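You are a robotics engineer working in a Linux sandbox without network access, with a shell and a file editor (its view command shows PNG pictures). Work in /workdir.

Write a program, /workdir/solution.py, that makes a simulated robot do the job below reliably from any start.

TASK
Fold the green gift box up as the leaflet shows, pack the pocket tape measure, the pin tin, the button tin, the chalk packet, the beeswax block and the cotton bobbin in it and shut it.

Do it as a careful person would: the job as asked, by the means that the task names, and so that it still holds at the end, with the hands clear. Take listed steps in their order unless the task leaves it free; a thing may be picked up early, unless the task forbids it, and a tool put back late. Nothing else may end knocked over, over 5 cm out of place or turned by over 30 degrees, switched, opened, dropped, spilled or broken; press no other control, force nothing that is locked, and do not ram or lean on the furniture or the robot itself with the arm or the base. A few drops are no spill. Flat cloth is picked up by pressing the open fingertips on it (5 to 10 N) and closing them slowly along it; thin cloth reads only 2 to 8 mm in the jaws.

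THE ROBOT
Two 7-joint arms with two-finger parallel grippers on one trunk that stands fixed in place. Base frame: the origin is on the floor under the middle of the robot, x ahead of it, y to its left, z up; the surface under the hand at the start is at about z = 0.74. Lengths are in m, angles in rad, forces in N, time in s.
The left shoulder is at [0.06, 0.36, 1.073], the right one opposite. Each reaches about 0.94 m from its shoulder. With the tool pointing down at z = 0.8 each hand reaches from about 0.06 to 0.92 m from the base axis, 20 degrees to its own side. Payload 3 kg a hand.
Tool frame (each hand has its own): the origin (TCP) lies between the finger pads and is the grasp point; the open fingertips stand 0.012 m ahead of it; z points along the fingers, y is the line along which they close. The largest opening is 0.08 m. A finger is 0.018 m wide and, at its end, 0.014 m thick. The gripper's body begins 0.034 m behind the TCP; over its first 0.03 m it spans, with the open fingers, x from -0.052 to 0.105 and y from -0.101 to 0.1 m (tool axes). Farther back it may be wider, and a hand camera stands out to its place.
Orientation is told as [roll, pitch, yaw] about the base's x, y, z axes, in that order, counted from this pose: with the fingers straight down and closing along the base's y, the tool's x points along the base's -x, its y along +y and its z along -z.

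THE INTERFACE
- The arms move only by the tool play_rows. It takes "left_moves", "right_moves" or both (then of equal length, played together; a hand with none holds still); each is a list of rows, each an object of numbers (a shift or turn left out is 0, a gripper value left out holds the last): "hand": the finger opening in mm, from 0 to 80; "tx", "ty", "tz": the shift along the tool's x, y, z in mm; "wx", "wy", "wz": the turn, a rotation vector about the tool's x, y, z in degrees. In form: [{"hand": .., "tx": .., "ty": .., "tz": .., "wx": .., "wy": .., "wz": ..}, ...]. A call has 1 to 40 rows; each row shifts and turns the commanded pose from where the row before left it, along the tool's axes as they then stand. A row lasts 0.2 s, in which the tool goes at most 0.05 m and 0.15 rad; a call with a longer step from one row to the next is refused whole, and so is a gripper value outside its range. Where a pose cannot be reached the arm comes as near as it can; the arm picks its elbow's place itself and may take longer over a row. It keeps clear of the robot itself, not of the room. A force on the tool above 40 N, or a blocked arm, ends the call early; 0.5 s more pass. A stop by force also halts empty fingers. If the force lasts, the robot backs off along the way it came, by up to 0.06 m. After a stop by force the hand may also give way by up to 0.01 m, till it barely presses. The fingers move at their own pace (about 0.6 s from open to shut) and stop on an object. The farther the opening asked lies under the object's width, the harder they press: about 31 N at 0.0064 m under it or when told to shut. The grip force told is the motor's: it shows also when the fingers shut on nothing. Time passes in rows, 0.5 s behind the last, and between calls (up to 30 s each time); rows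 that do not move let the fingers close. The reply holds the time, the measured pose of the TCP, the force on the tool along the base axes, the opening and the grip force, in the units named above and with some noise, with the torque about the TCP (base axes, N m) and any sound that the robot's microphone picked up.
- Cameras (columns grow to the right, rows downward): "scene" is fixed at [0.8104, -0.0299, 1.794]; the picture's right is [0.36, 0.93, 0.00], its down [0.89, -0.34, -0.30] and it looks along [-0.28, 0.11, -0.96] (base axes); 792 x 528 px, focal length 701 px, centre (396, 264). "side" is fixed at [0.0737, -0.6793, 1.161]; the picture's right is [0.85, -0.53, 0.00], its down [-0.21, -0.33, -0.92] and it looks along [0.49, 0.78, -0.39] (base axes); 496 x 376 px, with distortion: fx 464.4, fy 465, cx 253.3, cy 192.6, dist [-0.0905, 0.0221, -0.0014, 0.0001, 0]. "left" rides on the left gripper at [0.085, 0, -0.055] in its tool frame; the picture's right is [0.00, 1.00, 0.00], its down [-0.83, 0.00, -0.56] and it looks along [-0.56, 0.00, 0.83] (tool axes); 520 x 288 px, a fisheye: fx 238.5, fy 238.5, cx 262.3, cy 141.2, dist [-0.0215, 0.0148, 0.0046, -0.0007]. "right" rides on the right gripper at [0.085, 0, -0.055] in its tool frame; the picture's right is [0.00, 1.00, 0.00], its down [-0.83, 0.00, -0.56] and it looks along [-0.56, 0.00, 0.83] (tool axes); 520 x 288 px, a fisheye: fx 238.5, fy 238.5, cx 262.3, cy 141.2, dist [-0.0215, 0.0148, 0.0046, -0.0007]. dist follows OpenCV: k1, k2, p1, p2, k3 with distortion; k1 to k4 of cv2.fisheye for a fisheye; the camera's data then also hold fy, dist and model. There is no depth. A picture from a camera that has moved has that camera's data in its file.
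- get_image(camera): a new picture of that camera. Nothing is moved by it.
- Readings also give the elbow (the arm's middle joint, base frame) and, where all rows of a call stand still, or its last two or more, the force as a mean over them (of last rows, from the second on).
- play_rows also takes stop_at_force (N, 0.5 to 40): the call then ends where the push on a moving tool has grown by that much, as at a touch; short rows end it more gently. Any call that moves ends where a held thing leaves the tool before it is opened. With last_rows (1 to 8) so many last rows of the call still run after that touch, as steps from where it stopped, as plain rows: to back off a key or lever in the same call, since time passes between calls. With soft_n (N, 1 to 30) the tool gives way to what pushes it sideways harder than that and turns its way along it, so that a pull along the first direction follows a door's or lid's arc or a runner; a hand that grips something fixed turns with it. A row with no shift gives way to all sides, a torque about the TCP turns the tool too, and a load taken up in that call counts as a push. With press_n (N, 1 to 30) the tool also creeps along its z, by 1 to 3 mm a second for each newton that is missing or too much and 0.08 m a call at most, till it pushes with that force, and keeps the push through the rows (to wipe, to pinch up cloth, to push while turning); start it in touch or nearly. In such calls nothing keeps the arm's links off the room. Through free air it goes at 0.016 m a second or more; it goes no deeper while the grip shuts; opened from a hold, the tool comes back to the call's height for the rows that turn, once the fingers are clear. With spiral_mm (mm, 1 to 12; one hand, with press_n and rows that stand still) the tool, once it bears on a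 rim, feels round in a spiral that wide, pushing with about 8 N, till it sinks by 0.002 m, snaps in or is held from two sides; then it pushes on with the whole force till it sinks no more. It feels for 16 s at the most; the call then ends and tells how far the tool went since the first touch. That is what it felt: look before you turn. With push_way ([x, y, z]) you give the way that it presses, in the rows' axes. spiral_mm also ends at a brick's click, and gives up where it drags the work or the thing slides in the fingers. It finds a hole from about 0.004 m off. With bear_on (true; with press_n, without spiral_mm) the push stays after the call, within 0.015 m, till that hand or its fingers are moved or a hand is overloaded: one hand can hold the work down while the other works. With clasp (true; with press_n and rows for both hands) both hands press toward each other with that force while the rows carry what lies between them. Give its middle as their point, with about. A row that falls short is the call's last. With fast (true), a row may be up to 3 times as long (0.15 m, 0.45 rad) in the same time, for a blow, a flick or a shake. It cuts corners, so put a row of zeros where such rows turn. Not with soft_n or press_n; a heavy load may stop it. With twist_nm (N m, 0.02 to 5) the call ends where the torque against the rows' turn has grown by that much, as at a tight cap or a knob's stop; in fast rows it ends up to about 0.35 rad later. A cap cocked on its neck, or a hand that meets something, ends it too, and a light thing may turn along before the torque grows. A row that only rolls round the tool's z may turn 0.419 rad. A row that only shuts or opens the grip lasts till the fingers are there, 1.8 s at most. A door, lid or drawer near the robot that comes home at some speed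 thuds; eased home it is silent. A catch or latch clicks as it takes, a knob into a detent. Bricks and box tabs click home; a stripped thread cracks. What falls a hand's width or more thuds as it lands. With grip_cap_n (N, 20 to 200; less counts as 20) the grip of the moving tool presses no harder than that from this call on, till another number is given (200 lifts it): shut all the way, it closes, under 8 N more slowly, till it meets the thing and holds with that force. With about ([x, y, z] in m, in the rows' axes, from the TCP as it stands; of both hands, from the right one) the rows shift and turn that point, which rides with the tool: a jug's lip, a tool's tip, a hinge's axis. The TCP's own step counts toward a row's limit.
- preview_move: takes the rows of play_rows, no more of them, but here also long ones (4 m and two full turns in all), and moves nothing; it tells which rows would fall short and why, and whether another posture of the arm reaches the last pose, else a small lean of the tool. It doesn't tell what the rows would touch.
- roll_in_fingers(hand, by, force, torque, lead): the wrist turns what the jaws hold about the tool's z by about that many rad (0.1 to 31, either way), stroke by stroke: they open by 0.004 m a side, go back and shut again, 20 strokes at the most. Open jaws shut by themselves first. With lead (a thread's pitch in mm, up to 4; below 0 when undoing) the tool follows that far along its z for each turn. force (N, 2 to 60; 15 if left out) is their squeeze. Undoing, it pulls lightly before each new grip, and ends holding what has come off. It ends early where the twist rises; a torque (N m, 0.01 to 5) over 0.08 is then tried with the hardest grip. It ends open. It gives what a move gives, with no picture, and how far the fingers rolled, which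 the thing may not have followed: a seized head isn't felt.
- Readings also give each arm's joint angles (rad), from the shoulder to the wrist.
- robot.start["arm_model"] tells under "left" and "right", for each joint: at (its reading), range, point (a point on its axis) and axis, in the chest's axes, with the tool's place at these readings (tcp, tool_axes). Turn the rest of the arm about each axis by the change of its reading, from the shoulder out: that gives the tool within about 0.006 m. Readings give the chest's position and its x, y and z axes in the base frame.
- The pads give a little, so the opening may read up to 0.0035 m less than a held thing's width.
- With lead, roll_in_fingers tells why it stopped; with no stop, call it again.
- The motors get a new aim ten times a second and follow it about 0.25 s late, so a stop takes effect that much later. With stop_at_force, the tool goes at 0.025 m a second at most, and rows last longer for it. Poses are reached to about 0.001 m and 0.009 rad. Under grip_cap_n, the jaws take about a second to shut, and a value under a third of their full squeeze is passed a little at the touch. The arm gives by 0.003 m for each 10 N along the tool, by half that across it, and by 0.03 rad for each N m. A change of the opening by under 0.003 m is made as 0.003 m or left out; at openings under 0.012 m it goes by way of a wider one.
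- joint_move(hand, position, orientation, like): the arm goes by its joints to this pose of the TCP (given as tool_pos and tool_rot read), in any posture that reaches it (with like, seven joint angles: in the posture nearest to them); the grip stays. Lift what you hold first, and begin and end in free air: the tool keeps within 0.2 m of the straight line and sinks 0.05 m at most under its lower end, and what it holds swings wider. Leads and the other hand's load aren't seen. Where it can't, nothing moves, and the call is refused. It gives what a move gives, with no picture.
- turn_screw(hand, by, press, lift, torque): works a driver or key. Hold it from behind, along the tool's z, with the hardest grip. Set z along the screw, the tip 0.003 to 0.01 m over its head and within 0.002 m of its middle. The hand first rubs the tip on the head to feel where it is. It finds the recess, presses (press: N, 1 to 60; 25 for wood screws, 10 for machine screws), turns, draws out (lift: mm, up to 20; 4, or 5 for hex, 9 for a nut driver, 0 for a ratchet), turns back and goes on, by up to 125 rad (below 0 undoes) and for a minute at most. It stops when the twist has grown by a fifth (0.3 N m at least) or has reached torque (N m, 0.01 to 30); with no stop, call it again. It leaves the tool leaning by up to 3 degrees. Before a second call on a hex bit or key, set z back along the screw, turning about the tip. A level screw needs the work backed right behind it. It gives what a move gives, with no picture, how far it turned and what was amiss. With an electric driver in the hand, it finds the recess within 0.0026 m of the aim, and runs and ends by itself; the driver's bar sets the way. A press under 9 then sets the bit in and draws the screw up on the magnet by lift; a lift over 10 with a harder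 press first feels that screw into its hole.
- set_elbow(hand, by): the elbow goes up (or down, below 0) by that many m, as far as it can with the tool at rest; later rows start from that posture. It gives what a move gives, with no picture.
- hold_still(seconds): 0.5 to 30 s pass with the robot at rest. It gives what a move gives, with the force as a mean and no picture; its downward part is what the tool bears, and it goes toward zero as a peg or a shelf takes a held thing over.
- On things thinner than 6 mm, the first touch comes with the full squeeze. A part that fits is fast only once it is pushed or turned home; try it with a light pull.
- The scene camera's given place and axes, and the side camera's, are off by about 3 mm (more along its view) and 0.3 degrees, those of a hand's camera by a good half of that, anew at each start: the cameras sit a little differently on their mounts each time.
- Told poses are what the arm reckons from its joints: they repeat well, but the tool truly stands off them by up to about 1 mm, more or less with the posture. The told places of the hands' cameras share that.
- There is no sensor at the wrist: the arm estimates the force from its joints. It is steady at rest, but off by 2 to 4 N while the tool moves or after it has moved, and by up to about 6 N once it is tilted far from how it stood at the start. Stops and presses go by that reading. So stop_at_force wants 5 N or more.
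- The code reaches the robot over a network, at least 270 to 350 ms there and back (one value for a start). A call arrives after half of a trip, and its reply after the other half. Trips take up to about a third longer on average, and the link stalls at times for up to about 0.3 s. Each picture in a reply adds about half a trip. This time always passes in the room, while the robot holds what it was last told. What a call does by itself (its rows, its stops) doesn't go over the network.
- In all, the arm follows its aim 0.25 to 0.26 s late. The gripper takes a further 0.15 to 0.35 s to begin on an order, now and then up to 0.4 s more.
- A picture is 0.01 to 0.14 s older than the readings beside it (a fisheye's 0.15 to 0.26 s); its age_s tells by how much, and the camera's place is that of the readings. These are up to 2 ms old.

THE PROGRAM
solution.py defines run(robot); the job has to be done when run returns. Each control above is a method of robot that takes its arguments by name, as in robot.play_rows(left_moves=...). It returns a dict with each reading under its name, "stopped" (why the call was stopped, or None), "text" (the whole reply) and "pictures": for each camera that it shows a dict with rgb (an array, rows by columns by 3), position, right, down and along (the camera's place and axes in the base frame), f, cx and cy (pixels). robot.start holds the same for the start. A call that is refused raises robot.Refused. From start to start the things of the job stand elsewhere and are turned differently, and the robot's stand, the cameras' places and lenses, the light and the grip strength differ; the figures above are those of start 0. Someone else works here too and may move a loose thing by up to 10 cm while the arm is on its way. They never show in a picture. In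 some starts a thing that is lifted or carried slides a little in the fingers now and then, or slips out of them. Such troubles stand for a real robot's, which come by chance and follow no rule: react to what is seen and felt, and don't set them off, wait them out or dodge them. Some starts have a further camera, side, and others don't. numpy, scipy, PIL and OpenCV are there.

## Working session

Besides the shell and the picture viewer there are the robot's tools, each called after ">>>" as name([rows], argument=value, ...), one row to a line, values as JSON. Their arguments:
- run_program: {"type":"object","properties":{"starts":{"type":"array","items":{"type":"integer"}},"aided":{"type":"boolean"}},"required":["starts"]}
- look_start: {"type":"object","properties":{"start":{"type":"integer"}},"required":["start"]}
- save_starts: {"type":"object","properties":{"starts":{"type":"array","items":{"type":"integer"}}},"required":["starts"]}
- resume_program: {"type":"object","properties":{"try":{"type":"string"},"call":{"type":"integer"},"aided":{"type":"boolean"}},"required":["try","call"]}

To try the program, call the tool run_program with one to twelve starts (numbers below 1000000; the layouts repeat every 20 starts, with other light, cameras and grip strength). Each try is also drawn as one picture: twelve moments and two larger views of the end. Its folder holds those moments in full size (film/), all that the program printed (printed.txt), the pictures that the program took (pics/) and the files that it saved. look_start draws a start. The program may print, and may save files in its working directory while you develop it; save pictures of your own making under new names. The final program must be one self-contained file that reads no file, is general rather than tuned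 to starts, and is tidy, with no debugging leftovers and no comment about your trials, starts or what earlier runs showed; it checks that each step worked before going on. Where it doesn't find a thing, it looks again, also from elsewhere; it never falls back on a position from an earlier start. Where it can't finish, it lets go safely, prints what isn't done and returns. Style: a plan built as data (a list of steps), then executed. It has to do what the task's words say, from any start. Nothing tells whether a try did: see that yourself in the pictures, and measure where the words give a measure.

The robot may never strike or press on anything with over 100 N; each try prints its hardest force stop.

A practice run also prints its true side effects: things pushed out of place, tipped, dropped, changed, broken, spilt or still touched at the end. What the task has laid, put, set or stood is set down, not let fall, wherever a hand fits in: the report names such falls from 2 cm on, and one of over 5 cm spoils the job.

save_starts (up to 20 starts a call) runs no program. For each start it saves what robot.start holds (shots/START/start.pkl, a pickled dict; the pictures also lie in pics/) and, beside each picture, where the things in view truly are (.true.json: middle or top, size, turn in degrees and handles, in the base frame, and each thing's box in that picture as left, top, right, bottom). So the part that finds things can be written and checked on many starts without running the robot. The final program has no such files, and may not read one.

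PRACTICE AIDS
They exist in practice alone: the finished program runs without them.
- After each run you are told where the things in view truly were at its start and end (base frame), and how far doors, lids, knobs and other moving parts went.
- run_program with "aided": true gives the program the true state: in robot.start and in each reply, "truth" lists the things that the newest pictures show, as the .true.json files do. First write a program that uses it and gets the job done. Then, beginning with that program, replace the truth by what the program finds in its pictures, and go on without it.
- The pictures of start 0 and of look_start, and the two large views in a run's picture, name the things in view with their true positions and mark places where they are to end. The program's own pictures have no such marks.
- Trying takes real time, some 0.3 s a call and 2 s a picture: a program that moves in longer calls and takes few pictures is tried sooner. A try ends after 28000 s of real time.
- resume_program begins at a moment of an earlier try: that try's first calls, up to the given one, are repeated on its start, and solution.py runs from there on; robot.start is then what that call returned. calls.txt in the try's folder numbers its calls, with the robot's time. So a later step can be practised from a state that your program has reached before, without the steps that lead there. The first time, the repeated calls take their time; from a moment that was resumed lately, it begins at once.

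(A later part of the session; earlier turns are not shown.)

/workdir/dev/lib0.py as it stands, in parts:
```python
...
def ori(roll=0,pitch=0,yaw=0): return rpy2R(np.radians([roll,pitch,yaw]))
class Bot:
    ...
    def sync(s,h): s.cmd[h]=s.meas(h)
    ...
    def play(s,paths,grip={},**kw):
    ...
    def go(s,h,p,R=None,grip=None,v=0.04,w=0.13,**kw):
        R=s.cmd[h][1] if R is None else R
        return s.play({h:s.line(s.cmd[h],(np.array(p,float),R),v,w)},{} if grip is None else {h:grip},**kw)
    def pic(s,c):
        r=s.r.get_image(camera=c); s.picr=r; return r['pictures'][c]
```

View /workdir/tmp/a.png

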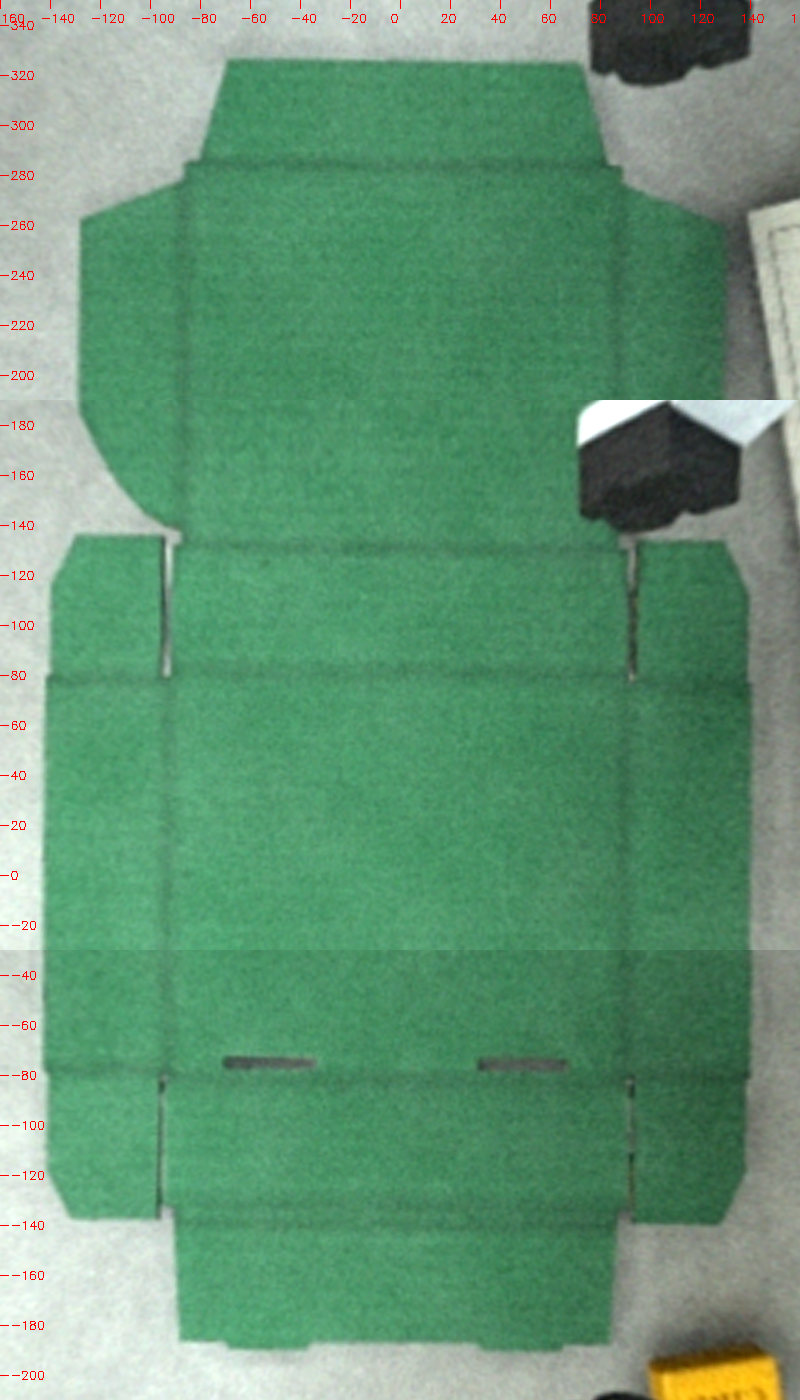

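```bash
cd /workdir; cat > dev/e2.py <<'E'
def run(robot):
    b=Bot(robot)
    h='left'
    p0=np.array([0.50,0.55,0.80])
    b.go(h,[0.5,0.55,0.95],ori(),grip=0)
    b.go(h,p0)
    for ro,pi,g in [(0,0,0),(0,10,0),(0,-10,0),(0,20,0),(0,-20,0),(0,30,0),(0,-30,0),(0,45,0),(0,60,0),(0,70,0),(10,0,0),(-10,0,0),(20,0,0),(-20,0,0),(30,0,0),(0,0,80),(10,0,80),(20,0,80)]:
        R=ori(ro,pi,0)
        b.go(h,p0+[0,0,0.0],R,grip=g)
        f0=robot.hold_still(seconds=0.5)[h+'_force']
        r=b.go(h,p0-[0,0,0.06],R,v=0.002,stop_at_force=6)
        st=r['stopped']; a=r[h+'_tool_pos']; fa=r[h+'_force']
        r=robot.hold_still(seconds=0.6); b.last=r
        print((ro,pi,g),'stop',st,a,fa,'| rest',r[h+'_tool_pos'],np.round(np.array(r[h+'_force'])-f0,1),r[h+'_wrist_torque'],np.round(np.degrees(r[h+'_tool_rot']),1))
        b.sync(h)
        r=b.go(h,p0,R); print('     back',np.round((np.array(r[h+'_tool_pos'])-p0)*1000,1)); b.sync(h)
    b.go(h,[0.5,0.1,1.0],ori(0,0,0),grip=0)
    b.go('right',[0.5,-0.3,1.0],ori(0,0,0))
    b.go('right',[0.5,-0.12,0.96],ori(0,-56,90))
    b.pic('right'); b.pic('side')
    b.go(h,[0.5,0.1,1.0],ori(0,0,90),grip=0)
    b.pic('right'); b.pic('side')
E
cat dev/lib0.py dev/e2.py > solution.py
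```

```text
(no output)
```

>>> run_program(starts=[2])

```text
start 2: the program ran to its end; ended at 230 s after 100 calls; force stops 1, the hardest at 40 N; side effects: none; picture: runs/003_start2/film.png
truly, at the start (base frame, m): green gift box middle [0.576, 0.108, 0.741], turned 1.0 degrees; pocket tape measure middle [0.693, -0.276, 0.749], turned 45.0 degrees; green gift box inside top [0.576, 0.11, 0.743], turned 1.0 degrees; pin tin middle [0.445, -0.156, 0.748], turned 139.0 degrees; button tin middle [0.591, -0.237, 0.749], turned -126.0 degrees; chalk packet middle [0.522, -0.208, 0.748], turned -87.0 degrees; beeswax block middle [0.703, -0.094, 0.749], turned -169.0 degrees; cotton bobbin middle [0.497, -0.316, 0.749], turned -149.0 degrees; green gift box back wall middle [0.575, 0.215, 0.741], turned to -0.0 degrees (shut 90.0, open 0.0); green gift box right side middle [0.693, 0.109, 0.741], turned to 0.0 degrees (shut 90.0, open 0.0); green gift box right back ear middle [0.692, 0.216, 0.741], turned to 0.0 degrees (shut 90.0, open 0.0); green gift box left side middle [0.46, 0.107, 0.741], turned to 0.0 degrees (shut 90.0, open 0.0); green gift box left back ear middle [0.459, 0.213, 0.741], turned to 0.0 degrees (shut 90.0, open 0.0); leaflet middle [0.844, 0.187, 0.873], turned -79.0 degrees; green gift box front wall middle [0.578, 0.001, 0.741], turned to -0.0 degrees (shut 90.0, open 0.0); green gift box lid middle [0.574, 0.316, 0.741], turned to 0.0 degrees (shut 90.0, open 0.0)
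truly, at the end (base frame, m): green gift box middle [0.576, 0.108, 0.741], turned 1.0 degrees; pocket tape measure middle [0.693, -0.276, 0.749], turned 45.0 degrees; green gift box inside top [0.576, 0.11, 0.743], turned 1.0 degrees; pin tin middle [0.445, -0.156, 0.748], turned 139.0 degrees; button tin middle [0.591, -0.237, 0.749], turned -126.0 degrees; chalk packet middle [0.522, -0.208, 0.748], turned -87.0 degrees; beeswax block middle [0.703, -0.094, 0.749], turned -169.0 degrees; cotton bobbin middle [0.497, -0.316, 0.749], turned -149.0 degrees; green gift box inner wall middle [0.578, -0.055, 0.741], turned to -0.0 degrees (shut 90.0, open 0.0); green gift box wall top middle [0.578, -0.027, 0.741], turned to -0.0 degrees (shut 90.0, open 0.0); green gift box left front ear middle [0.461, 0.0, 0.741], turned to -0.0 degrees (shut 90.0, open 0.0); green gift box front wall middle [0.578, 0.001, 0.741], turned to -0.0 degrees (shut 90.0, open 0.0); green gift box left side middle [0.46, 0.107, 0.741], turned to 0.0 degrees (shut 90.0, open 0.0); green gift box left back ear middle [0.459, 0.213, 0.741], turned to 0.0 degrees (shut 90.0, open 0.0); green gift box back wall middle [0.575, 0.215, 0.741], turned to -0.0 degrees (shut 90.0, open 0.0); green gift box right front ear middle [0.694, 0.002, 0.741], turned to -0.0 degrees (shut 90.0, open 0.0)
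truly, parts that move: green gift box back wall turns from 90 (shut) to 0 (open) degrees: -0 at the start, -0 to -0 on the way, -0 at the end; green gift box right side turns from 90 (shut) to 0 (open) degrees: 0 at the start, 0 to 0 on the way, 0 at the end; green gift box right back ear turns from 90 (shut) to 0 (open) degrees: 0 at the start, 0 to 0 on the way, 0 at the end; green gift box left side turns from 90 (shut) to 0 (open) degrees: 0 at the start, 0 to 0 on the way, 0 at the end; green gift box left back ear turns from 90 (shut) to 0 (open) degrees: 0 at the start, 0 to 0 on the way, 0 at the end; green gift box front wall turns from 90 (shut) to 0 (open) degrees: -0 at the start, -0 to -0 on the way, -0 at the end; green gift box lid turns from 90 (shut) to 0 (open) degrees: 0 at the start, 0 to 0 on the way, 0 at the end; green gift box lid flap turns from 90 (shut) to 0 (open) degrees: 0 at the start, 0 to 0 on the way, 0 at the end
as far along as the tool got [0.5004, 0.5501, 0.7546] [1.6, -1.0, 0.6] | rest [0.5005, 0.5502, 0.7546] [ 1.2 -0.9  0. ] [0.23, 0.14, 0.16] [10.   0.1 -0.1]
     back [-0.6  0.2 -0.1]
(-10, 0, 0) stop stopped in row 26 (left hand): the force on the tool changed by as much as was asked; the commanded pose now lies on the row's line, as far along as the tool got [0.5003, 0.5495, 0.7546] [0.5, -1.1, 1.5] | rest [0.5005, 0.5495, 0.7546] [ 0.1 -0.7  0.8] [0.28, 0.2, 0.11] [-10.2  -0.1   0. ]
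     back [-0.4  0.  -0.6]
(20, 0, 0) stop stopped in row 25 (left hand): the force on the tool changed by as much as was asked; the commanded pose now lies on the row's line, as far along as the tool got [0.5001, 0.5492, 0.7561] [1.0, -0.1, 0.1] | rest [0.5001, 0.5493, 0.7561] [-0.3  0.  -1.2] [-0.05, 0.29, 0.07] [20.1 -0.1 -0.1]
     back [-0.2 -0.9  0.4]
(-20, 0, 0) stop stopped in row 25 (left hand): the force on the tool changed by as much as was asked; the commanded pose now lies on the row's line, as far along as the tool got [0.5004, 0.5517, 0.7565] [0.8, -0.3, 1.2] | rest [0.5005, 0.5517, 0.7565] [1.4 0.7 1.6] [0.09, 0.22, 0.05] [-20.    0.1   0.3]
     back [-0.7 -0.5 -0.5]
(30, 0, 0) stop stopped in row 23 (left hand): the force on the tool changed by as much as was asked; the commanded pose now lies on the row's line, as far along as the tool got [0.4998, 0.5501, 0.7578] [0.0, -1.0, 0.7] | rest [0.4999, 0.5501, 0.7577] [-0.4 -0.6  0.2] [0.09, 0.26, 0.19] [29.7 -0.1 -0.2]
     back [ 0.5 -0.1 -0.1]
(0, 0, 80) stop stopped in row 27 (left hand): the force on the tool changed by as much as was asked; the commanded pose now lies on the row's line, as far along as the tool got [0.5001, 0.5497, 0.7527] [0.4, -0.7, 0.8] | rest [0.5, 0.5498, 0.7527] [ 0.2 -0.8  0.6] [0.04, 0.12, 0.14] [ 0.5 -0.3  0.2]
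     back [ 0.3  0.2 -0.1]
(10, 0, 80) stop stopped in row 23 (left hand): the force on the tool changed by as much as was asked; the commanded pose now lies on the row's line, as far along as the tool got [0.4998, 0.5511, 0.7612] [0.5, -0.3, 1.8] | rest [0.4998, 0.551, 0.7613] [ 0.8  1.1 -0.2] [0.2, 0.2, 0.05] [9.9 0.  0. ]
     back [ 0.6 -0.1 -0.5]
(20, 0, 80) stop stopped in row 18 (left hand): the force on the tool changed by as much as was asked; the commanded pose now lies on the row's line, as far along as the tool got [0.4989, 0.5488, 0.77] [0.3, -0.3, 1.4] | rest [0.4989, 0.5489, 0.77] [0.1 0.  0.6] [-0.02, -0.02, 0.16] [20.   0.1  0.1]
     back [ 0.   0.2 -0.1]
```

```bash
cd /workdir; sed 's/stopped in row.*as far along as the tool got//' runs/003_start2/printed.txt | cut -c1-330; ls runs/003_start2/pics; python3 - <<'E'
import cv2,numpy as np,glob
f=sorted(glob.glob('runs/003_start2/pics/*_right.png'))[1:]+sorted(glob.glob('runs/003_start2/pics/*_side.png'))[1:]
ims=[cv2.resize(cv2.imread(x),(780,432 if 'right' in x else 590)) for x in f]
cv2.imwrite('tmp/a.png',np.vstack([np.hstack(ims[:2]),np.hstack(ims[2:4])]))
E
```

```text
(0, 0, 0) stop  [0.5011, 0.5501, 0.7523] [-0.3, -1.2, 0.5] | rest [0.5012, 0.5502, 0.7523] [-0.9 -0.5  0.3] [0.32, -0.04, 0.08] [-0.2 -0.1  0.2]
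     back [-1.1  0.5 -0.2]
(0, 10, 0) stop  [0.4997, 0.55, 0.7536] [0.5, -0.5, 1.3] | rest [0.4998, 0.55, 0.7536] [-0.4 -1.5  0. ] [0.14, 0.12, -0.12] [ 0.1 10.   0.1]
     back [-0.3 -0.4  0.6]
(0, -10, 0) stop  [0.5007, 0.5502, 0.7537] [0.5, -0.4, 1.7] | rest [0.5009, 0.5502, 0.7536] [-0.7  0.1  1. ] [0.28, 0.15, 0.02] [  0.  -10.   -0.2]
     back [ 0.4 -0.7 -0.6]
(0, 20, 0) stop  [0.5004, 0.5504, 0.7547] [0.1, -0.1, 0.5] | rest [0.5004, 0.5504, 0.7547] [0.9 0.2 0.2] [0.1, 0.1, 0.08] [ 0.4 19.9  0.5]
     back [ 0.9  0.  -0.2]
(0, -20, 0) stop stopped in row 26 (left hand): the force on the tool passed its limit at 40 N (the readings are from after the stop); the commanded pose is now the measured one [0.4987, 0.5499, 0.7547] [1.1, -1.0, 0.3] | rest [0.4987, 0.5501, 0.7547] [ 0.9  0.4 -0.3] [0.07, 0.05, 0.02] [  0.1 -20.1  -0.1]
     back [-0.4  0.2 -0.4]
(0, 30, 0) stop  [0.501, 0.5502, 0.755] [0.3, 0.2, 1.5] | rest [0.5011, 0.5501, 0.755] [0.7 0.4 1.2] [-0.11, 0.16, 0.02] [-0.1 30.3  0.1]
     back [-0.2 -0.3 -0.4]
(0, -30, 0) stop  [0.4993, 0.5504, 0.7551] [0.7, -0.8, 0.3] | rest [0.4994, 0.5505, 0.7551] [ 0.  -0.3 -0.1] [0.2, 0.13, 0.04] [  0.3 -29.9  -0.1]
     back [ 0.2 -0.1 -0.6]
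(0, 45, 0) stop  [0.4997, 0.55, 0.7549] [-0.2, 0.1, 1.0] | rest [0.4999, 0.5499, 0.7549] [ 0.1 -0.4 -0.1] [0.06, 0.03, 0.07] [-0.1 44.8 -0.3]
     back [ 0.  -0.8  0.3]
(0, 60, 0) stop  [0.4997, 0.5506, 0.7627] [-0.9, -0.7, 1.6] | rest [0.4997, 0.5506, 0.7628] [-0.5 -0.1  0.9] [0.08, 0.04, -0.09] [ 0.5 60.2  0.3]
     back [ 0.   0.7 -0.6]
(0, 70, 0) stop  [0.4991, 0.5496, 0.7735] [-0.5, 0.4, 1.0] | rest [0.4992, 0.5496, 0.7736] [0.6 0.  0.4] [-0.07, -0.02, -0.04] [ 0.5 70.1  0.7]
     back [ 0.1  0.4 -0.4]
(10, 0, 0) stop  [0.5004, 0.5501, 0.7546] [1.6, -1.0, 0.6] | rest [0.5005, 0.5502, 0.7546] [ 1.2 -0.9  0. ] [0.23, 0.14, 0.16] [10.   0.1 -0.1]
     back [-0.6  0.2 -0.1]
(-10, 0, 0) stop  [0.5003, 0.5495, 0.7546] [0.5, -1.1, 1.5] | rest [0.5005, 0.5495, 0.7546] [ 0.1 -0.7  0.8] [0.28, 0.2, 0.11] [-10.2  -0.1   0. ]
     back [-0.4  0.  -0.6]
(20, 0, 0) stop  [0.5001, 0.5492, 0.7561] [1.0, -0.1, 0.1] | rest [0.5001, 0.5493, 0.7561] [-0.3  0.  -1.2] [-0.05, 0.29, 0.07] [20.1 -0.1 -0.1]
     back [-0.2 -0.9  0.4]
(-20, 0, 0) stop  [0.5004, 0.5517, 0.7565] [0.8, -0.3, 1.2] | rest [0.5005, 0.5517, 0.7565] [1.4 0.7 1.6] [0.09, 0.22, 0.05] [-20.    0.1   0.3]
     back [-0.7 -0.5 -0.5]
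(30, 0, 0) stop  [0.4998, 0.5501, 0.7578] [0.0, -1.0, 0.7] | rest [0.4999, 0.5501, 0.7577] [-0.4 -0.6  0.2] [0.09, 0.26, 0.19] [29.7 -0.1 -0.2]
     back [ 0.5 -0.1 -0.1]
(0, 0, 80) stop  [0.5001, 0.5497, 0.7527] [0.4, -0.7, 0.8] | rest [0.5, 0.5498, 0.7527] [ 0.2 -0.8  0.6] [0.04, 0.12, 0.14] [ 0.5 -0.3  0.2]
     back [ 0.3  0.2 -0.1]
(10, 0, 80) stop  [0.4998, 0.5511, 0.7612] [0.5, -0.3, 1.8] | rest [0.4998, 0.551, 0.7613] [ 0.8  1.1 -0.2] [0.2, 0.2, 0.05] [9.9 0.  0. ]
     back [ 0.6 -0.1 -0.5]
(20, 0, 80) stop  [0.4989, 0.5488, 0.77] [0.3, -0.3, 1.4] | rest [0.4989, 0.5489, 0.77] [0.1 0.  0.6] [-0.02, -0.02, 0.16] [20.   0.1  0.1]
     back [ 0.   0.2 -0.1]
000_left.json
000_left.png
000_right.json
000_right.png
000_scene.json
000_scene.png
000_side.json
000_side.png
124_right.json
124_right.png
125_side.json
125_side.png
128_right.json
128_right.png
129_side.json
129_side.png
```

View /workdir/tmp/a.png

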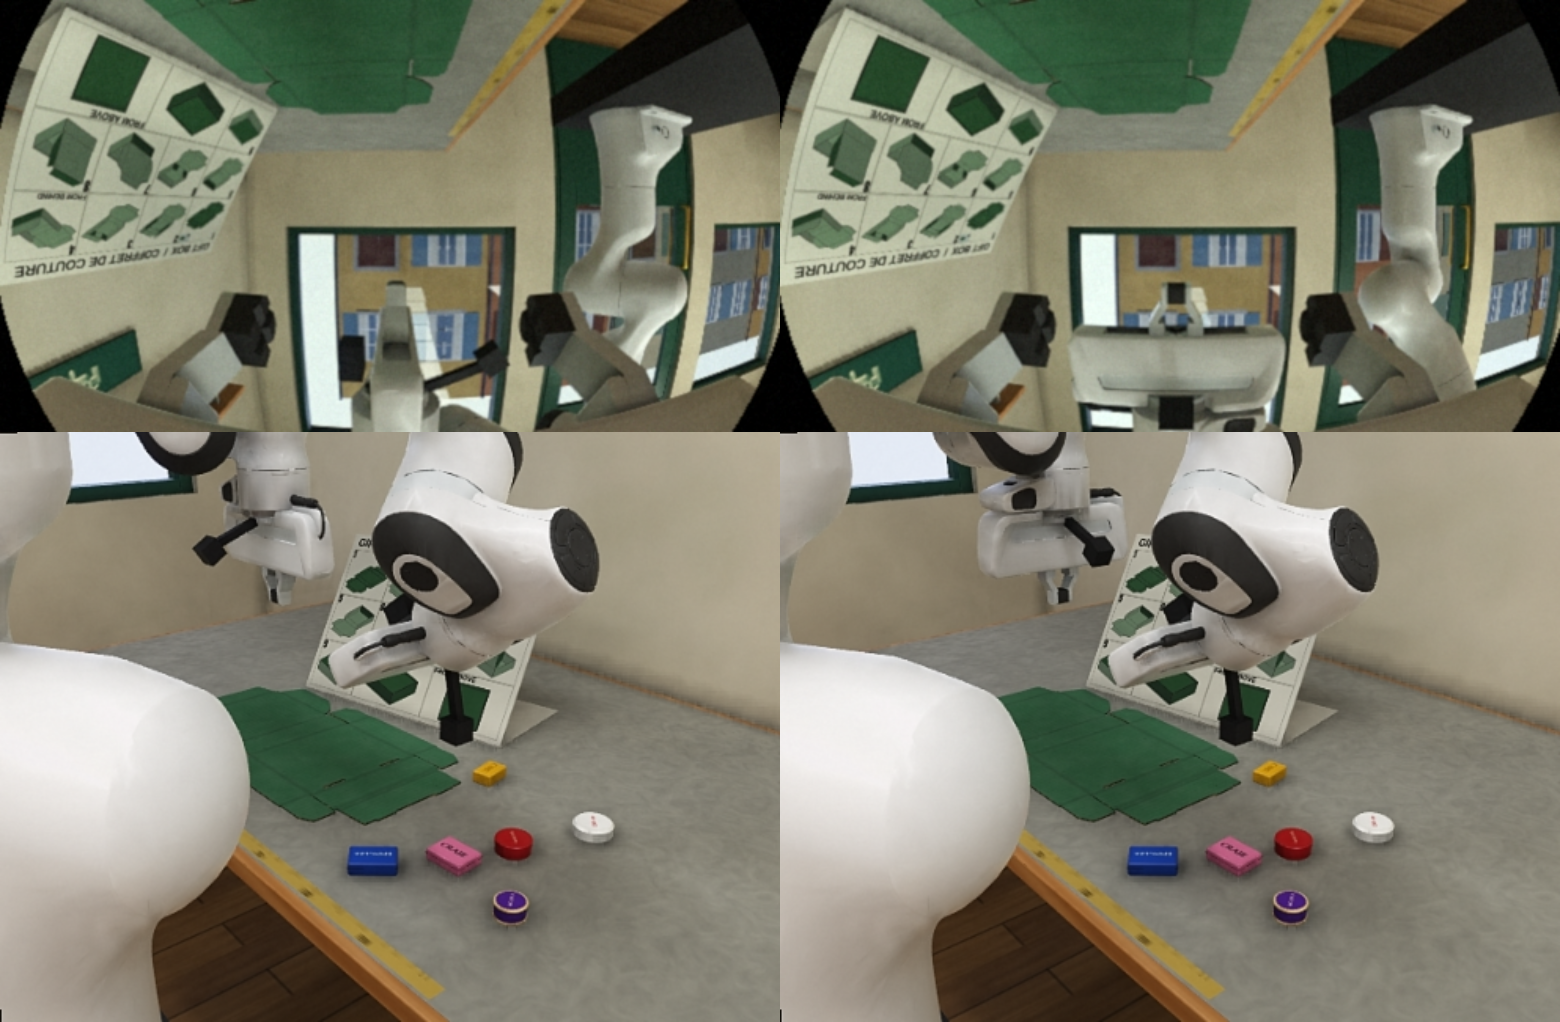

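```bash
cd /workdir; cat >> dev/lib0.py <<'E'
def Rz(a): return Rot.from_euler('z',a,degrees=True).as_matrix()
class Box:
    def __init__(s,c,yaw): s.c=np.array([c[0],c[1],0.74]); s.R=Rz(yaw)
    def P(s,x,y,z): return s.c+s.R@np.array([x,y,z])/1000
    def O(s,*a): return s.R@ori(*a)
    def inv(s,p): return s.R.T@(np.array(p)-s.c)*1000
    def tip(s,x,y,z,R,off=(0,0,12)):
        R=s.R@R
        return (s.P(x,y,z)-R@np.array(off)/1000,R)
SH={'left side':'LS','right side':'RS','left front ear':'LFE','right front ear':'RFE','left back ear':'LBE','right back ear':'RBE','front wall':'FW','wall top':'WT','inner wall':'IW','back wall':'BW','lid':'LID','left lid wing':'LW','right lid wing':'RW','lid flap':'FL'}
def tr(r):
    o=[]
    for t in r.get('truth') or []:
        n=t['name']
        if n=='green gift box': o.insert(0,f"box{t['centre']}y{t['yaw']:.0f}t{t['tilt']}")
        elif 'now' in t and abs(t['now'])>0.5: o.append(f"{SH[n[15:]]}={t['now']:.0f}")
    return ' '.join(o)
def show(b,B,tag,hs=('left','right')):
    r=b.last
    print(tag,*[f"{h[0].upper()}{np.round(B.inv(r[h+'_tool_pos']),1).tolist()}F{np.round(B.R.T@r[h+'_force'],1).tolist()}w{r[h+'_grip_width']*1000:.1f}" for h in hs],tr(r),(r['stopped'] or '')[:70],*[l for l in r['text'].split('\n') if 'sound' in l or 'click' in l or 'short' in l])
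E
cat > dev/e3.py <<'E'
def run(robot):
    b=Bot(robot)
    B=Box([0.576,0.108],1.0)
    b.go('left',*B.tip(-160,0,150,ori()),grip=0)
    b.go('left',*B.tip(-160,0,10,ori()))
    b.go('right',[0.55,-0.2,0.95],ori(0,0,-90),grip=0)
    b.go('right',*B.tip(50,0,100,ori(0,0,-179)))
    b.go('right',*B.tip(50,0,8,ori(0,0,-179))); show(b,B,'holder')
    b.play({'right':[b.cmd['right']]*8},press_n=15,bear_on=True); show(b,B,'pressed'); print(b.last['text'])
    b.pic('side')
    b.go('left',*B.tip(-160,0,-3,ori()),v=0.002,stop_at_force=5); show(b,B,'table')
    z0=B.inv(b.last['left_tool_pos'])[2]-12
    b.go('left',*B.tip(-153,0,z0+0.2,ori()));  show(b,B,'near')
    for x in (-151,-150,-149,-148):
        b.go('left',*B.tip(x,0,z0+0.2,ori()));  show(b,B,f'x{x}')
    for a in (3,6,10,15,20,30):
        r=48; t=np.radians(a)
        b.go('left',*B.tip(-91.5-r*np.cos(t)-9,0,z0+r*np.sin(t)*(1 if a<11 else 0.7),ori()),v=0.002);  show(b,B,f'a{a}')
    b.pic('side')
    for x in (-130,-120,-110,-100):
        b.go('left',*B.tip(x,0,20,ori()),v=0.004);  show(b,B,f'x{x}')
    b.pic('side')
    b.go('left',*B.tip(-160,0,20,ori()),v=0.01);  show(b,B,f'released')
    b.last=robot.hold_still(seconds=5); show(b,B,'5s')
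    b.pic('side');b.last=b.picr; show(b,B,'pic')
E
cat dev/lib0.py dev/e3.py > solution.py
```

```text
(no output)
```

>>> run_program(starts=[2], aided=true)

```text
start 2: the program crashed; ended at 44 s after 28 calls; force stops 0; side effects: none; picture: runs/004_start2/film.png
truly, at the start (base frame, m): green gift box middle [0.576, 0.108, 0.741], turned 1.0 degrees; pocket tape measure middle [0.693, -0.276, 0.749], turned 45.0 degrees; green gift box inside top [0.576, 0.11, 0.743], turned 1.0 degrees; pin tin middle [0.445, -0.156, 0.748], turned 139.0 degrees; button tin middle [0.591, -0.237, 0.749], turned -126.0 degrees; chalk packet middle [0.522, -0.208, 0.748], turned -87.0 degrees; beeswax block middle [0.703, -0.094, 0.749], turned -169.0 degrees; cotton bobbin middle [0.497, -0.316, 0.749], turned -149.0 degrees; green gift box back wall middle [0.575, 0.215, 0.741], turned to -0.0 degrees (shut 90.0, open 0.0); green gift box right side middle [0.693, 0.109, 0.741], turned to 0.0 degrees (shut 90.0, open 0.0); green gift box right back ear middle [0.692, 0.216, 0.741], turned to 0.0 degrees (shut 90.0, open 0.0); green gift box left side middle [0.46, 0.107, 0.741], turned to 0.0 degrees (shut 90.0, open 0.0); green gift box left back ear middle [0.459, 0.213, 0.741], turned to 0.0 degrees (shut 90.0, open 0.0); leaflet middle [0.844, 0.187, 0.873], turned -79.0 degrees; green gift box front wall middle [0.578, 0.001, 0.741], turned to -0.0 degrees (shut 90.0, open 0.0); green gift box lid middle [0.574, 0.316, 0.741], turned to 0.0 degrees (shut 90.0, open 0.0)
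truly, at the end (base frame, m): green gift box middle [0.579, 0.109, 0.742], turned 1.0 degrees; pocket tape measure middle [0.693, -0.276, 0.749], turned 45.0 degrees; green gift box inside top [0.579, 0.11, 0.743], turned 1.0 degrees; pin tin middle [0.445, -0.156, 0.748], turned 139.0 degrees; button tin middle [0.591, -0.237, 0.749], turned -126.0 degrees; chalk packet middle [0.522, -0.208, 0.748], turned -87.0 degrees; beeswax block middle [0.703, -0.094, 0.749], turned -169.0 degrees; cotton bobbin middle [0.497, -0.316, 0.749], turned -149.0 degrees; green gift box left side middle [0.463, 0.107, 0.742], turned to -0.0 degrees (shut 90.0, open 0.0); green gift box inner wall middle [0.582, -0.054, 0.742], turned to -0.0 degrees (shut 90.0, open 0.0); green gift box wall top middle [0.582, -0.027, 0.742], turned to -0.0 degrees (shut 90.0, open 0.0); green gift box front wall middle [0.581, 0.002, 0.742], turned to 0.0 degrees (shut 90.0, open 0.0); green gift box left back ear middle [0.461, 0.213, 0.742], turned to 0.0 degrees (shut 90.0, open 0.0); green gift box left front ear middle [0.465, -0.001, 0.742], turned to 0.0 degrees (shut 90.0, open 0.0); green gift box right front ear middle [0.698, 0.003, 0.742], turned to 0.0 degrees (shut 90.0, open 0.0); green gift box right side middle [0.696, 0.11, 0.742], turned to 0.0 degrees (shut 90.0, open 0.0)
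truly, parts that move: green gift box back wall turns from 90 (shut) to 0 (open) degrees: -0 at the start, -0 to -0 on the way, -0 at the end; green gift box right side turns from 90 (shut) to 0 (open) degrees: 0 at the start, 0 to 0 on the way, 0 at the end; green gift box right back ear turns from 90 (shut) to 0 (open) degrees: 0 at the start, 0 to 0 on the way, 0 at the end; green gift box left side turns from 90 (shut) to 0 (open) degrees: 0 at the start, 0 to 0 on the way, -0 at the end; green gift box left back ear turns from 90 (shut) to 0 (open) degrees: 0 at the start, 0 to 0 on the way, 0 at the end; green gift box front wall turns from 90 (shut) to 0 (open) degrees: -0 at the start, -0 to -0 on the way, 0 at the end; green gift box lid turns from 90 (shut) to 0 (open) degrees: 0 at the start, 0 to 0 on the way, 0 at the end; green gift box left front ear turns from 90 (shut) to 0 (open) degrees: -0 at the start, -0 to -0 on the way, 0 at the end
0.7, 0.1]w0.0 R[5.7, -164.3, 99.7]F[0.5, 0.4, -0.9]w0.0 box[0.579, 0.109, 0.742]y1t0 
a15 L[-147.1, 0.1, 13.0]F[0.6, -0.4, 0.9]w0.0 R[5.8, -164.6, 99.8]F[0.2, 0.8, -0.9]w0.0 box[0.579, 0.109, 0.742]y1t0 
a20 L[-147.3, 0.3, 13.0]F[0.5, 0.4, 1.1]w0.0 R[5.7, -164.3, 99.7]F[0.2, 0.7, -1.0]w0.0 box[0.579, 0.109, 0.742]y1t0 
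a30 L[-147.3, 0.3, 12.9]F[0.5, 0.4, 1.1]w0.0 R[5.6, -164.3, 99.7]F[0.2, 0.7, -1.0]w0.0 box[0.579, 0.109, 0.742]y1t0 
x-130 L[-147.3, 0.3, 13.0]F[0.6, 0.4, 1.0]w0.0 R[5.7, -164.3, 99.7]F[0.2, 0.7, -1.0]w0.0 box[0.579, 0.109, 0.742]y1t0  left hand out of reach, approached as far as the arm can: row 1 (row 1: the arm would meet the other arm; short by 0.003 m and 0.0 rad)
x-120 L[-147.3, 0.3, 12.9]F[0.6, 0.4, 1.1]w0.0 R[5.7, -164.3, 99.8]F[0.2, 0.7, -1.0]w0.0 box[0.579, 0.109, 0.742]y1t0  left hand out of reach, approached as far as the arm can: row 1 (row 1: the arm would meet the other arm; short by 0.003 m and 0.0 rad)
x-110 L[-147.3, 0.3, 12.9]F[0.5, 0.4, 1.1]w0.0 R[5.7, -164.3, 99.8]F[0.2, 0.6, -1.0]w0.0 box[0.579, 0.109, 0.742]y1t0  left hand out of reach, approached as far as the arm can: row 1 (row 1: the arm would meet the other arm; short by 0.003 m and 0.0 rad)
x-100 L[-147.3, 0.3, 12.9]F[0.5, 0.5, 1.1]w0.0 R[5.7, -164.3, 99.7]F[0.2, 0.6, -1.0]w0.0 box[0.579, 0.109, 0.742]y1t0  left hand out of reach, approached as far as the arm can: row 1 (row 1: the arm would meet the other arm; short by 0.003 m and 0.0 rad)
released L[-207.5, 0.5, 13.1]F[-0.0, -0.6, 0.2]w0.0 R[5.7, -164.3, 99.7]F[0.2, 0.7, -1.0]w0.0 box[0.579, 0.109, 0.742]y1t0 
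5s L[-207.3, 0.7, 13.2]F[0.4, -0.2, 0.1]w0.0 R[5.7, -164.3, 99.8]F[0.2, 0.7, -1.0]w0.0 box[0.579, 0.109, 0.742]y1t0 
Traceback (most recent call last):
  File "solution.py", line 86, in run
    b.pic('side');b.last=b.picr; show(b,B,'pic')
                                 ~~~~^^^^^^^^^^^
  File "solution.py", line 61, in show
    print(tag,*[f"{h[0].upper()}{np.round(B.inv(r[h+'_tool_pos']),1).tolist()}F{np.round(B.R.T@r[h+'_force'],1).tolist()}w{r[h+'_grip_width']*1000:.1f}" for h in hs],tr(r),(r['stopped'] or '')[:70],*[l for l in r['text'].split('\n') if 'sound' in l or 'click' in l or 'short' in l])
                                                ~^^^^^^^^^^^^^^^
KeyError: 'left_tool_pos'
```

```bash
cd /workdir; head -40 runs/004_start2/printed.txt | cut -c1-330; ls runs/004_start2/pics
```

```text
holder L[-160.1, 0.1, 22.3]F[0.2, 0.7, -0.3]w0.0 R[6.2, -164.7, 117.8]F[1.2, 0.4, 1.0]w0.0 box[0.576, 0.108, 0.741]y1t0  right hand out of reach, approached as far as the arm can: row 2 (row 2: the arm would meet the other arm; short by 0.015 m and 0.0 rad)
pressed L[-160.1, 0.1, 22.2]F[0.3, 0.7, -0.3]w0.0 R[6.3, -164.9, 115.1]F[1.0, 0.8, 0.2]w0.0 box[0.576, 0.108, 0.741]y1t0  right hand out of reach, approached as far as the arm can: row 1 (row 1: the arm would meet the robot's body; short by 0.0 m and 0.0 rad)
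time: 13.1
left_tool_pos: [0.4159, 0.1053, 0.7622]
left_tool_rot: [0.002, -0.001, 0.019]
left_force: [0.3, 0.7, -0.3]
left_wrist_torque: [0.09, 0.08, 0.14]
left_grip_width: 0.0
left_grasp_force: 23.0
left_joint angles: [0.454, 0.405, 0.117, 2.553, -0.255, 0.19, 0.829]
left_elbow: [0.235, 0.2639, 1.3309]
right_tool_pos: [0.5852, -0.0568, 0.8551]
right_tool_rot: [-0.002, 0.002, -2.286]
right_force: [1.0, 0.8, 0.2]
right_still pressing with: 15
right_wrist_torque: [0.02, 0.07, 0.0]
right_grip_width: 0.0
right_grasp_force: 20.8
right_joint angles: [1.676, 1.436, -1.47, 1.899, 1.477, 1.433, 2.073]
right_elbow: [0.1091, -0.039, 1.107]
right hand out of reach, approached as far as the arm can: row 1 (row 1: the arm would meet the robot's body; short by 0.0 m and 0.0 rad)
right joints allow a turn about the tool's z of: [0.0, -5.76]
chest position: [0.0001, 0.0001, 1.0729]
chest axes: [[1.0, 0.0, 0.0], [0.0, 1.0, 0.0], [0.0, 0.0, 1.0]]
table L[-159.9, -0.4, 12.3]F[0.8, -0.6, 1.1]w0.0 R[5.6, -164.3, 99.7]F[-0.4, 0.6, -1.7]w0.0 box[0.576, 0.108, 0.741]y1t0 stopped in row 7 (left hand): the force on the tool changed by as much
near L[-152.7, 0.3, 12.4]F[1.8, -0.8, 0.6]w0.0 R[5.6, -164.3, 99.8]F[-0.4, 0.6, -1.7]w0.0 box[0.576, 0.108, 0.741]y1t0 
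x-151 L[-150.6, 0.7, 12.7]F[0.3, -0.6, 0.5]w0.0 R[5.7, -164.3, 99.7]F[0.1, 0.1, -2.3]w0.0 box[0.576, 0.108, 0.741]y1t0 
x-150 L[-150.3, 0.3, 12.5]F[0.2, -0.1, 0.8]w0.0 R[5.7, -164.3, 99.8]F[0.0, 0.3, -1.3]w0.0 box[0.576, 0.108, 0.741]y1t0 
x-149 L[-149.5, 0.0, 12.5]F[0.5, -0.5, 0.8]w0.0 R[5.8, -164.7, 99.9]F[-0.1, 0.2, -0.8]w0.0 box[0.577, 0.108, 0.741]y1t0 
x-148 L[-148.7, -0.1, 12.6]F[0.1, -0.1, 0.1]w0.0 R[5.6, -164.2, 99.8]F[0.3, 0.1, -0.9]w0.0 box[0.578, 0.108, 0.742]y1t0 
a3 L[-148.2, 0.5, 12.6]F[0.4, -0.7, 0.2]w0.0 R[5.7, -164.3, 99.7]F[0.4, 0.4, -0.9]w0.0 box[0.579, 0.109, 0.742]y1t0 
a6 L[-148.2, 0.6, 12.6]F[0.4, -0.7, 0.1]w0.0 R[5.7, -164.3, 99.8]F[0.4, 0.5, -0.9]w0.0 box[0.579, 0.109, 0.742]y1t0 
a10 L[-148.2, 0.5, 12.6]F[0.4, -0.7, 0.1]w0.0 R[5.7, -164.3, 99.7]F[0.5, 0.4, -0.9]w0.0 box[0.579, 0.109, 0.742]y1t0 
a15 L[-147.1, 0.1, 13.0]F[0.6, -0.4, 0.9]w0.0 R[5.8, -164.6, 99.8]F[0.2, 0.8, -0.9]w0.0 box[0.579, 0.109, 0.742]y1t0 
a20 L[-147.3, 0.3, 13.0]F[0.5, 0.4, 1.1]w0.0 R[5.7, -164.3, 99.7]F[0.2, 0.7, -1.0]w0.0 box[0.579, 0.109, 0.742]y1t0 
a30 L[-147.3, 0.3, 12.9]F[0.5, 0.4, 1.1]w0.0 R[5.6, -164.3, 99.7]F[0.2, 0.7, -1.0]w0.0 box[0.579, 0.109, 0.742]y1t0 
x-130 L[-147.3, 0.3, 13.0]F[0.6, 0.4, 1.0]w0.0 R[5.7, -164.3, 99.7]F[0.2, 0.7, -1.0]w0.0 box[0.579, 0.109, 0.742]y1t0  left hand out of reach, approached as far as the arm can: row 1 (row 1: the arm would meet the other arm; short by 0.003 m and 0.0 rad)
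x-120 L[-147.3, 0.3, 12.9]F[0.6, 0.4, 1.1]w0.0 R[5.7, -164.3, 99.8]F[0.2, 0.7, -1.0]w0.0 box[0.579, 0.109, 0.742]y1t0  left hand out of reach, approached as far as the arm can: row 1 (row 1: the arm would meet the other arm; short by 0.003 m and 0.0 rad)
x-110 L[-147.3, 0.3, 12.9]F[0.5, 0.4, 1.1]w0.0 R[5.7, -164.3, 99.8]F[0.2, 0.6, -1.0]w0.0 box[0.579, 0.109, 0.742]y1t0  left hand out of reach, approached as far as the arm can: row 1 (row 1: the arm would meet the other arm; short by 0.003 m and 0.0 rad)
x-100 L[-147.3, 0.3, 12.9]F[0.5, 0.5, 1.1]w0.0 R[5.7, -164.3, 99.7]F[0.2, 0.6, -1.0]w0.0 box[0.579, 0.109, 0.742]y1t0  left hand out of reach, approached as far as the arm can: row 1 (row 1: the arm would meet the other arm; short by 0.003 m and 0.0 rad)
000_left.json
000_left.png
000_right.json
000_right.png
000_scene.json
000_scene.png
000_side.json
000_side.png
009_side.json
009_side.png
025_side.json
025_side.png
030_side.json
030_side.png
035_side.json
035_side.png
```

View /workdir/runs/004_start2/film.png

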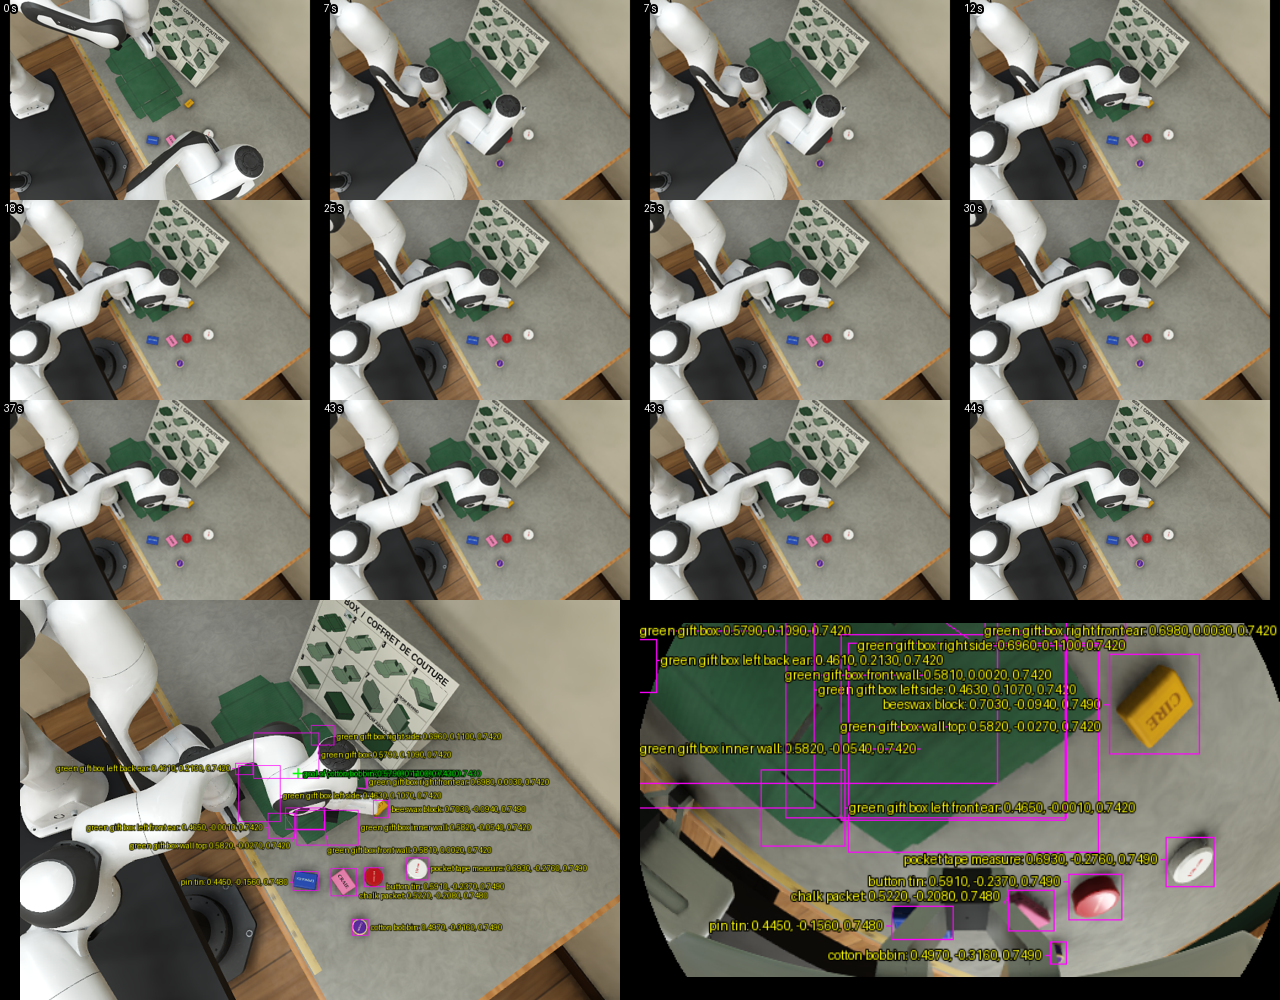

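```bash
cd /workdir; python3 - <<'E'
s=open('dev/e3.py').read()
s=s.replace("b.go('right',[0.55,-0.2,0.95],ori(0,0,-90),grip=0)","b.go('right',[0.6,-0.2,0.95],ori(0,0,90),grip=0)")
s=s.replace("b.go('right',*B.tip(50,0,100,ori(0,0,-179)))","RH=ori(0,-15,0)@Rz(-170)\n    b.go('right',*B.tip(55,-40,100,RH))")
s=s.replace("B.tip(50,0,8,ori(0,0,-179))","B.tip(55,-40,8,RH)")
s=s.replace("ori(0,-15,0)@Rz(-170)","ori(20,0,0)@Rz(-170)")
s=s.replace(",0,150,ori())",",40,150,ori())").replace("B.tip(-160,0,","B.tip(-160,40,").replace("B.tip(-153,0,","B.tip(-153,40,").replace("B.tip(x,0,","B.tip(x,40,").replace("-9,0,z0","-9,40,z0")
s=s.replace("ori())","RL)").replace("ori()),","RL),").replace("    B=Box(","    RL=ori(-10,0,0)\n    B=Box(")
s=s.replace("b.last=b.picr; show(b,B,'pic')","print(tr(b.picr))").replace("; print(b.last['text'])","")
s=s.replace("RL=ori(-10,0,0)","RL=ori(0,0,0)")
open('dev/e3.py','w').write(s)
print(s)
E
cat dev/lib0.py dev/e3.py > solution.py
```

```text
def run(robot):
    b=Bot(robot)
    RL=ori(0,0,0)
    B=Box([0.576,0.108],1.0)
    b.go('left',*B.tip(-160,40,150,RL),grip=0)
    b.go('left',*B.tip(-160,40,10,RL))
    b.go('right',[0.6,-0.2,0.95],ori(0,0,90),grip=0)
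    RH=ori(20,0,0)@Rz(-170)
    b.go('right',*B.tip(55,-40,100,RH))
    b.go('right',*B.tip(55,-40,8,RH)); show(b,B,'holder')
    b.play({'right':[b.cmd['right']]*8},press_n=15,bear_on=True); show(b,B,'pressed')
    b.pic('side')
    b.go('left',*B.tip(-160,40,-3,RL),v=0.002,stop_at_force=5); show(b,B,'table')
    z0=B.inv(b.last['left_tool_pos'])[2]-12
    b.go('left',*B.tip(-153,40,z0+0.2,RL));  show(b,B,'near')
    for x in (-151,-150,-149,-148):
        b.go('left',*B.tip(x,40,z0+0.2,RL));  show(b,B,f'x{x}')
    for a in (3,6,10,15,20,30):
        r=48; t=np.radians(a)
        b.go('left',*B.tip(-91.5-r*np.cos(t)-9,40,z0+r*np.sin(t)*(1 if a<11 else 0.7),RL),v=0.002);  show(b,B,f'a{a}')
    b.pic('side')
    for x in (-130,-120,-110,-100):
        b.go('left',*B.tip(x,40,20,RL),v=0.004);  show(b,B,f'x{x}')
    b.pic('side')
    b.go('left',*B.tip(-160,40,20,RL),v=0.01);  show(b,B,f'released')
    b.last=robot.hold_still(seconds=5); show(b,B,'5s')
    b.pic('side');print(tr(b.picr))
```

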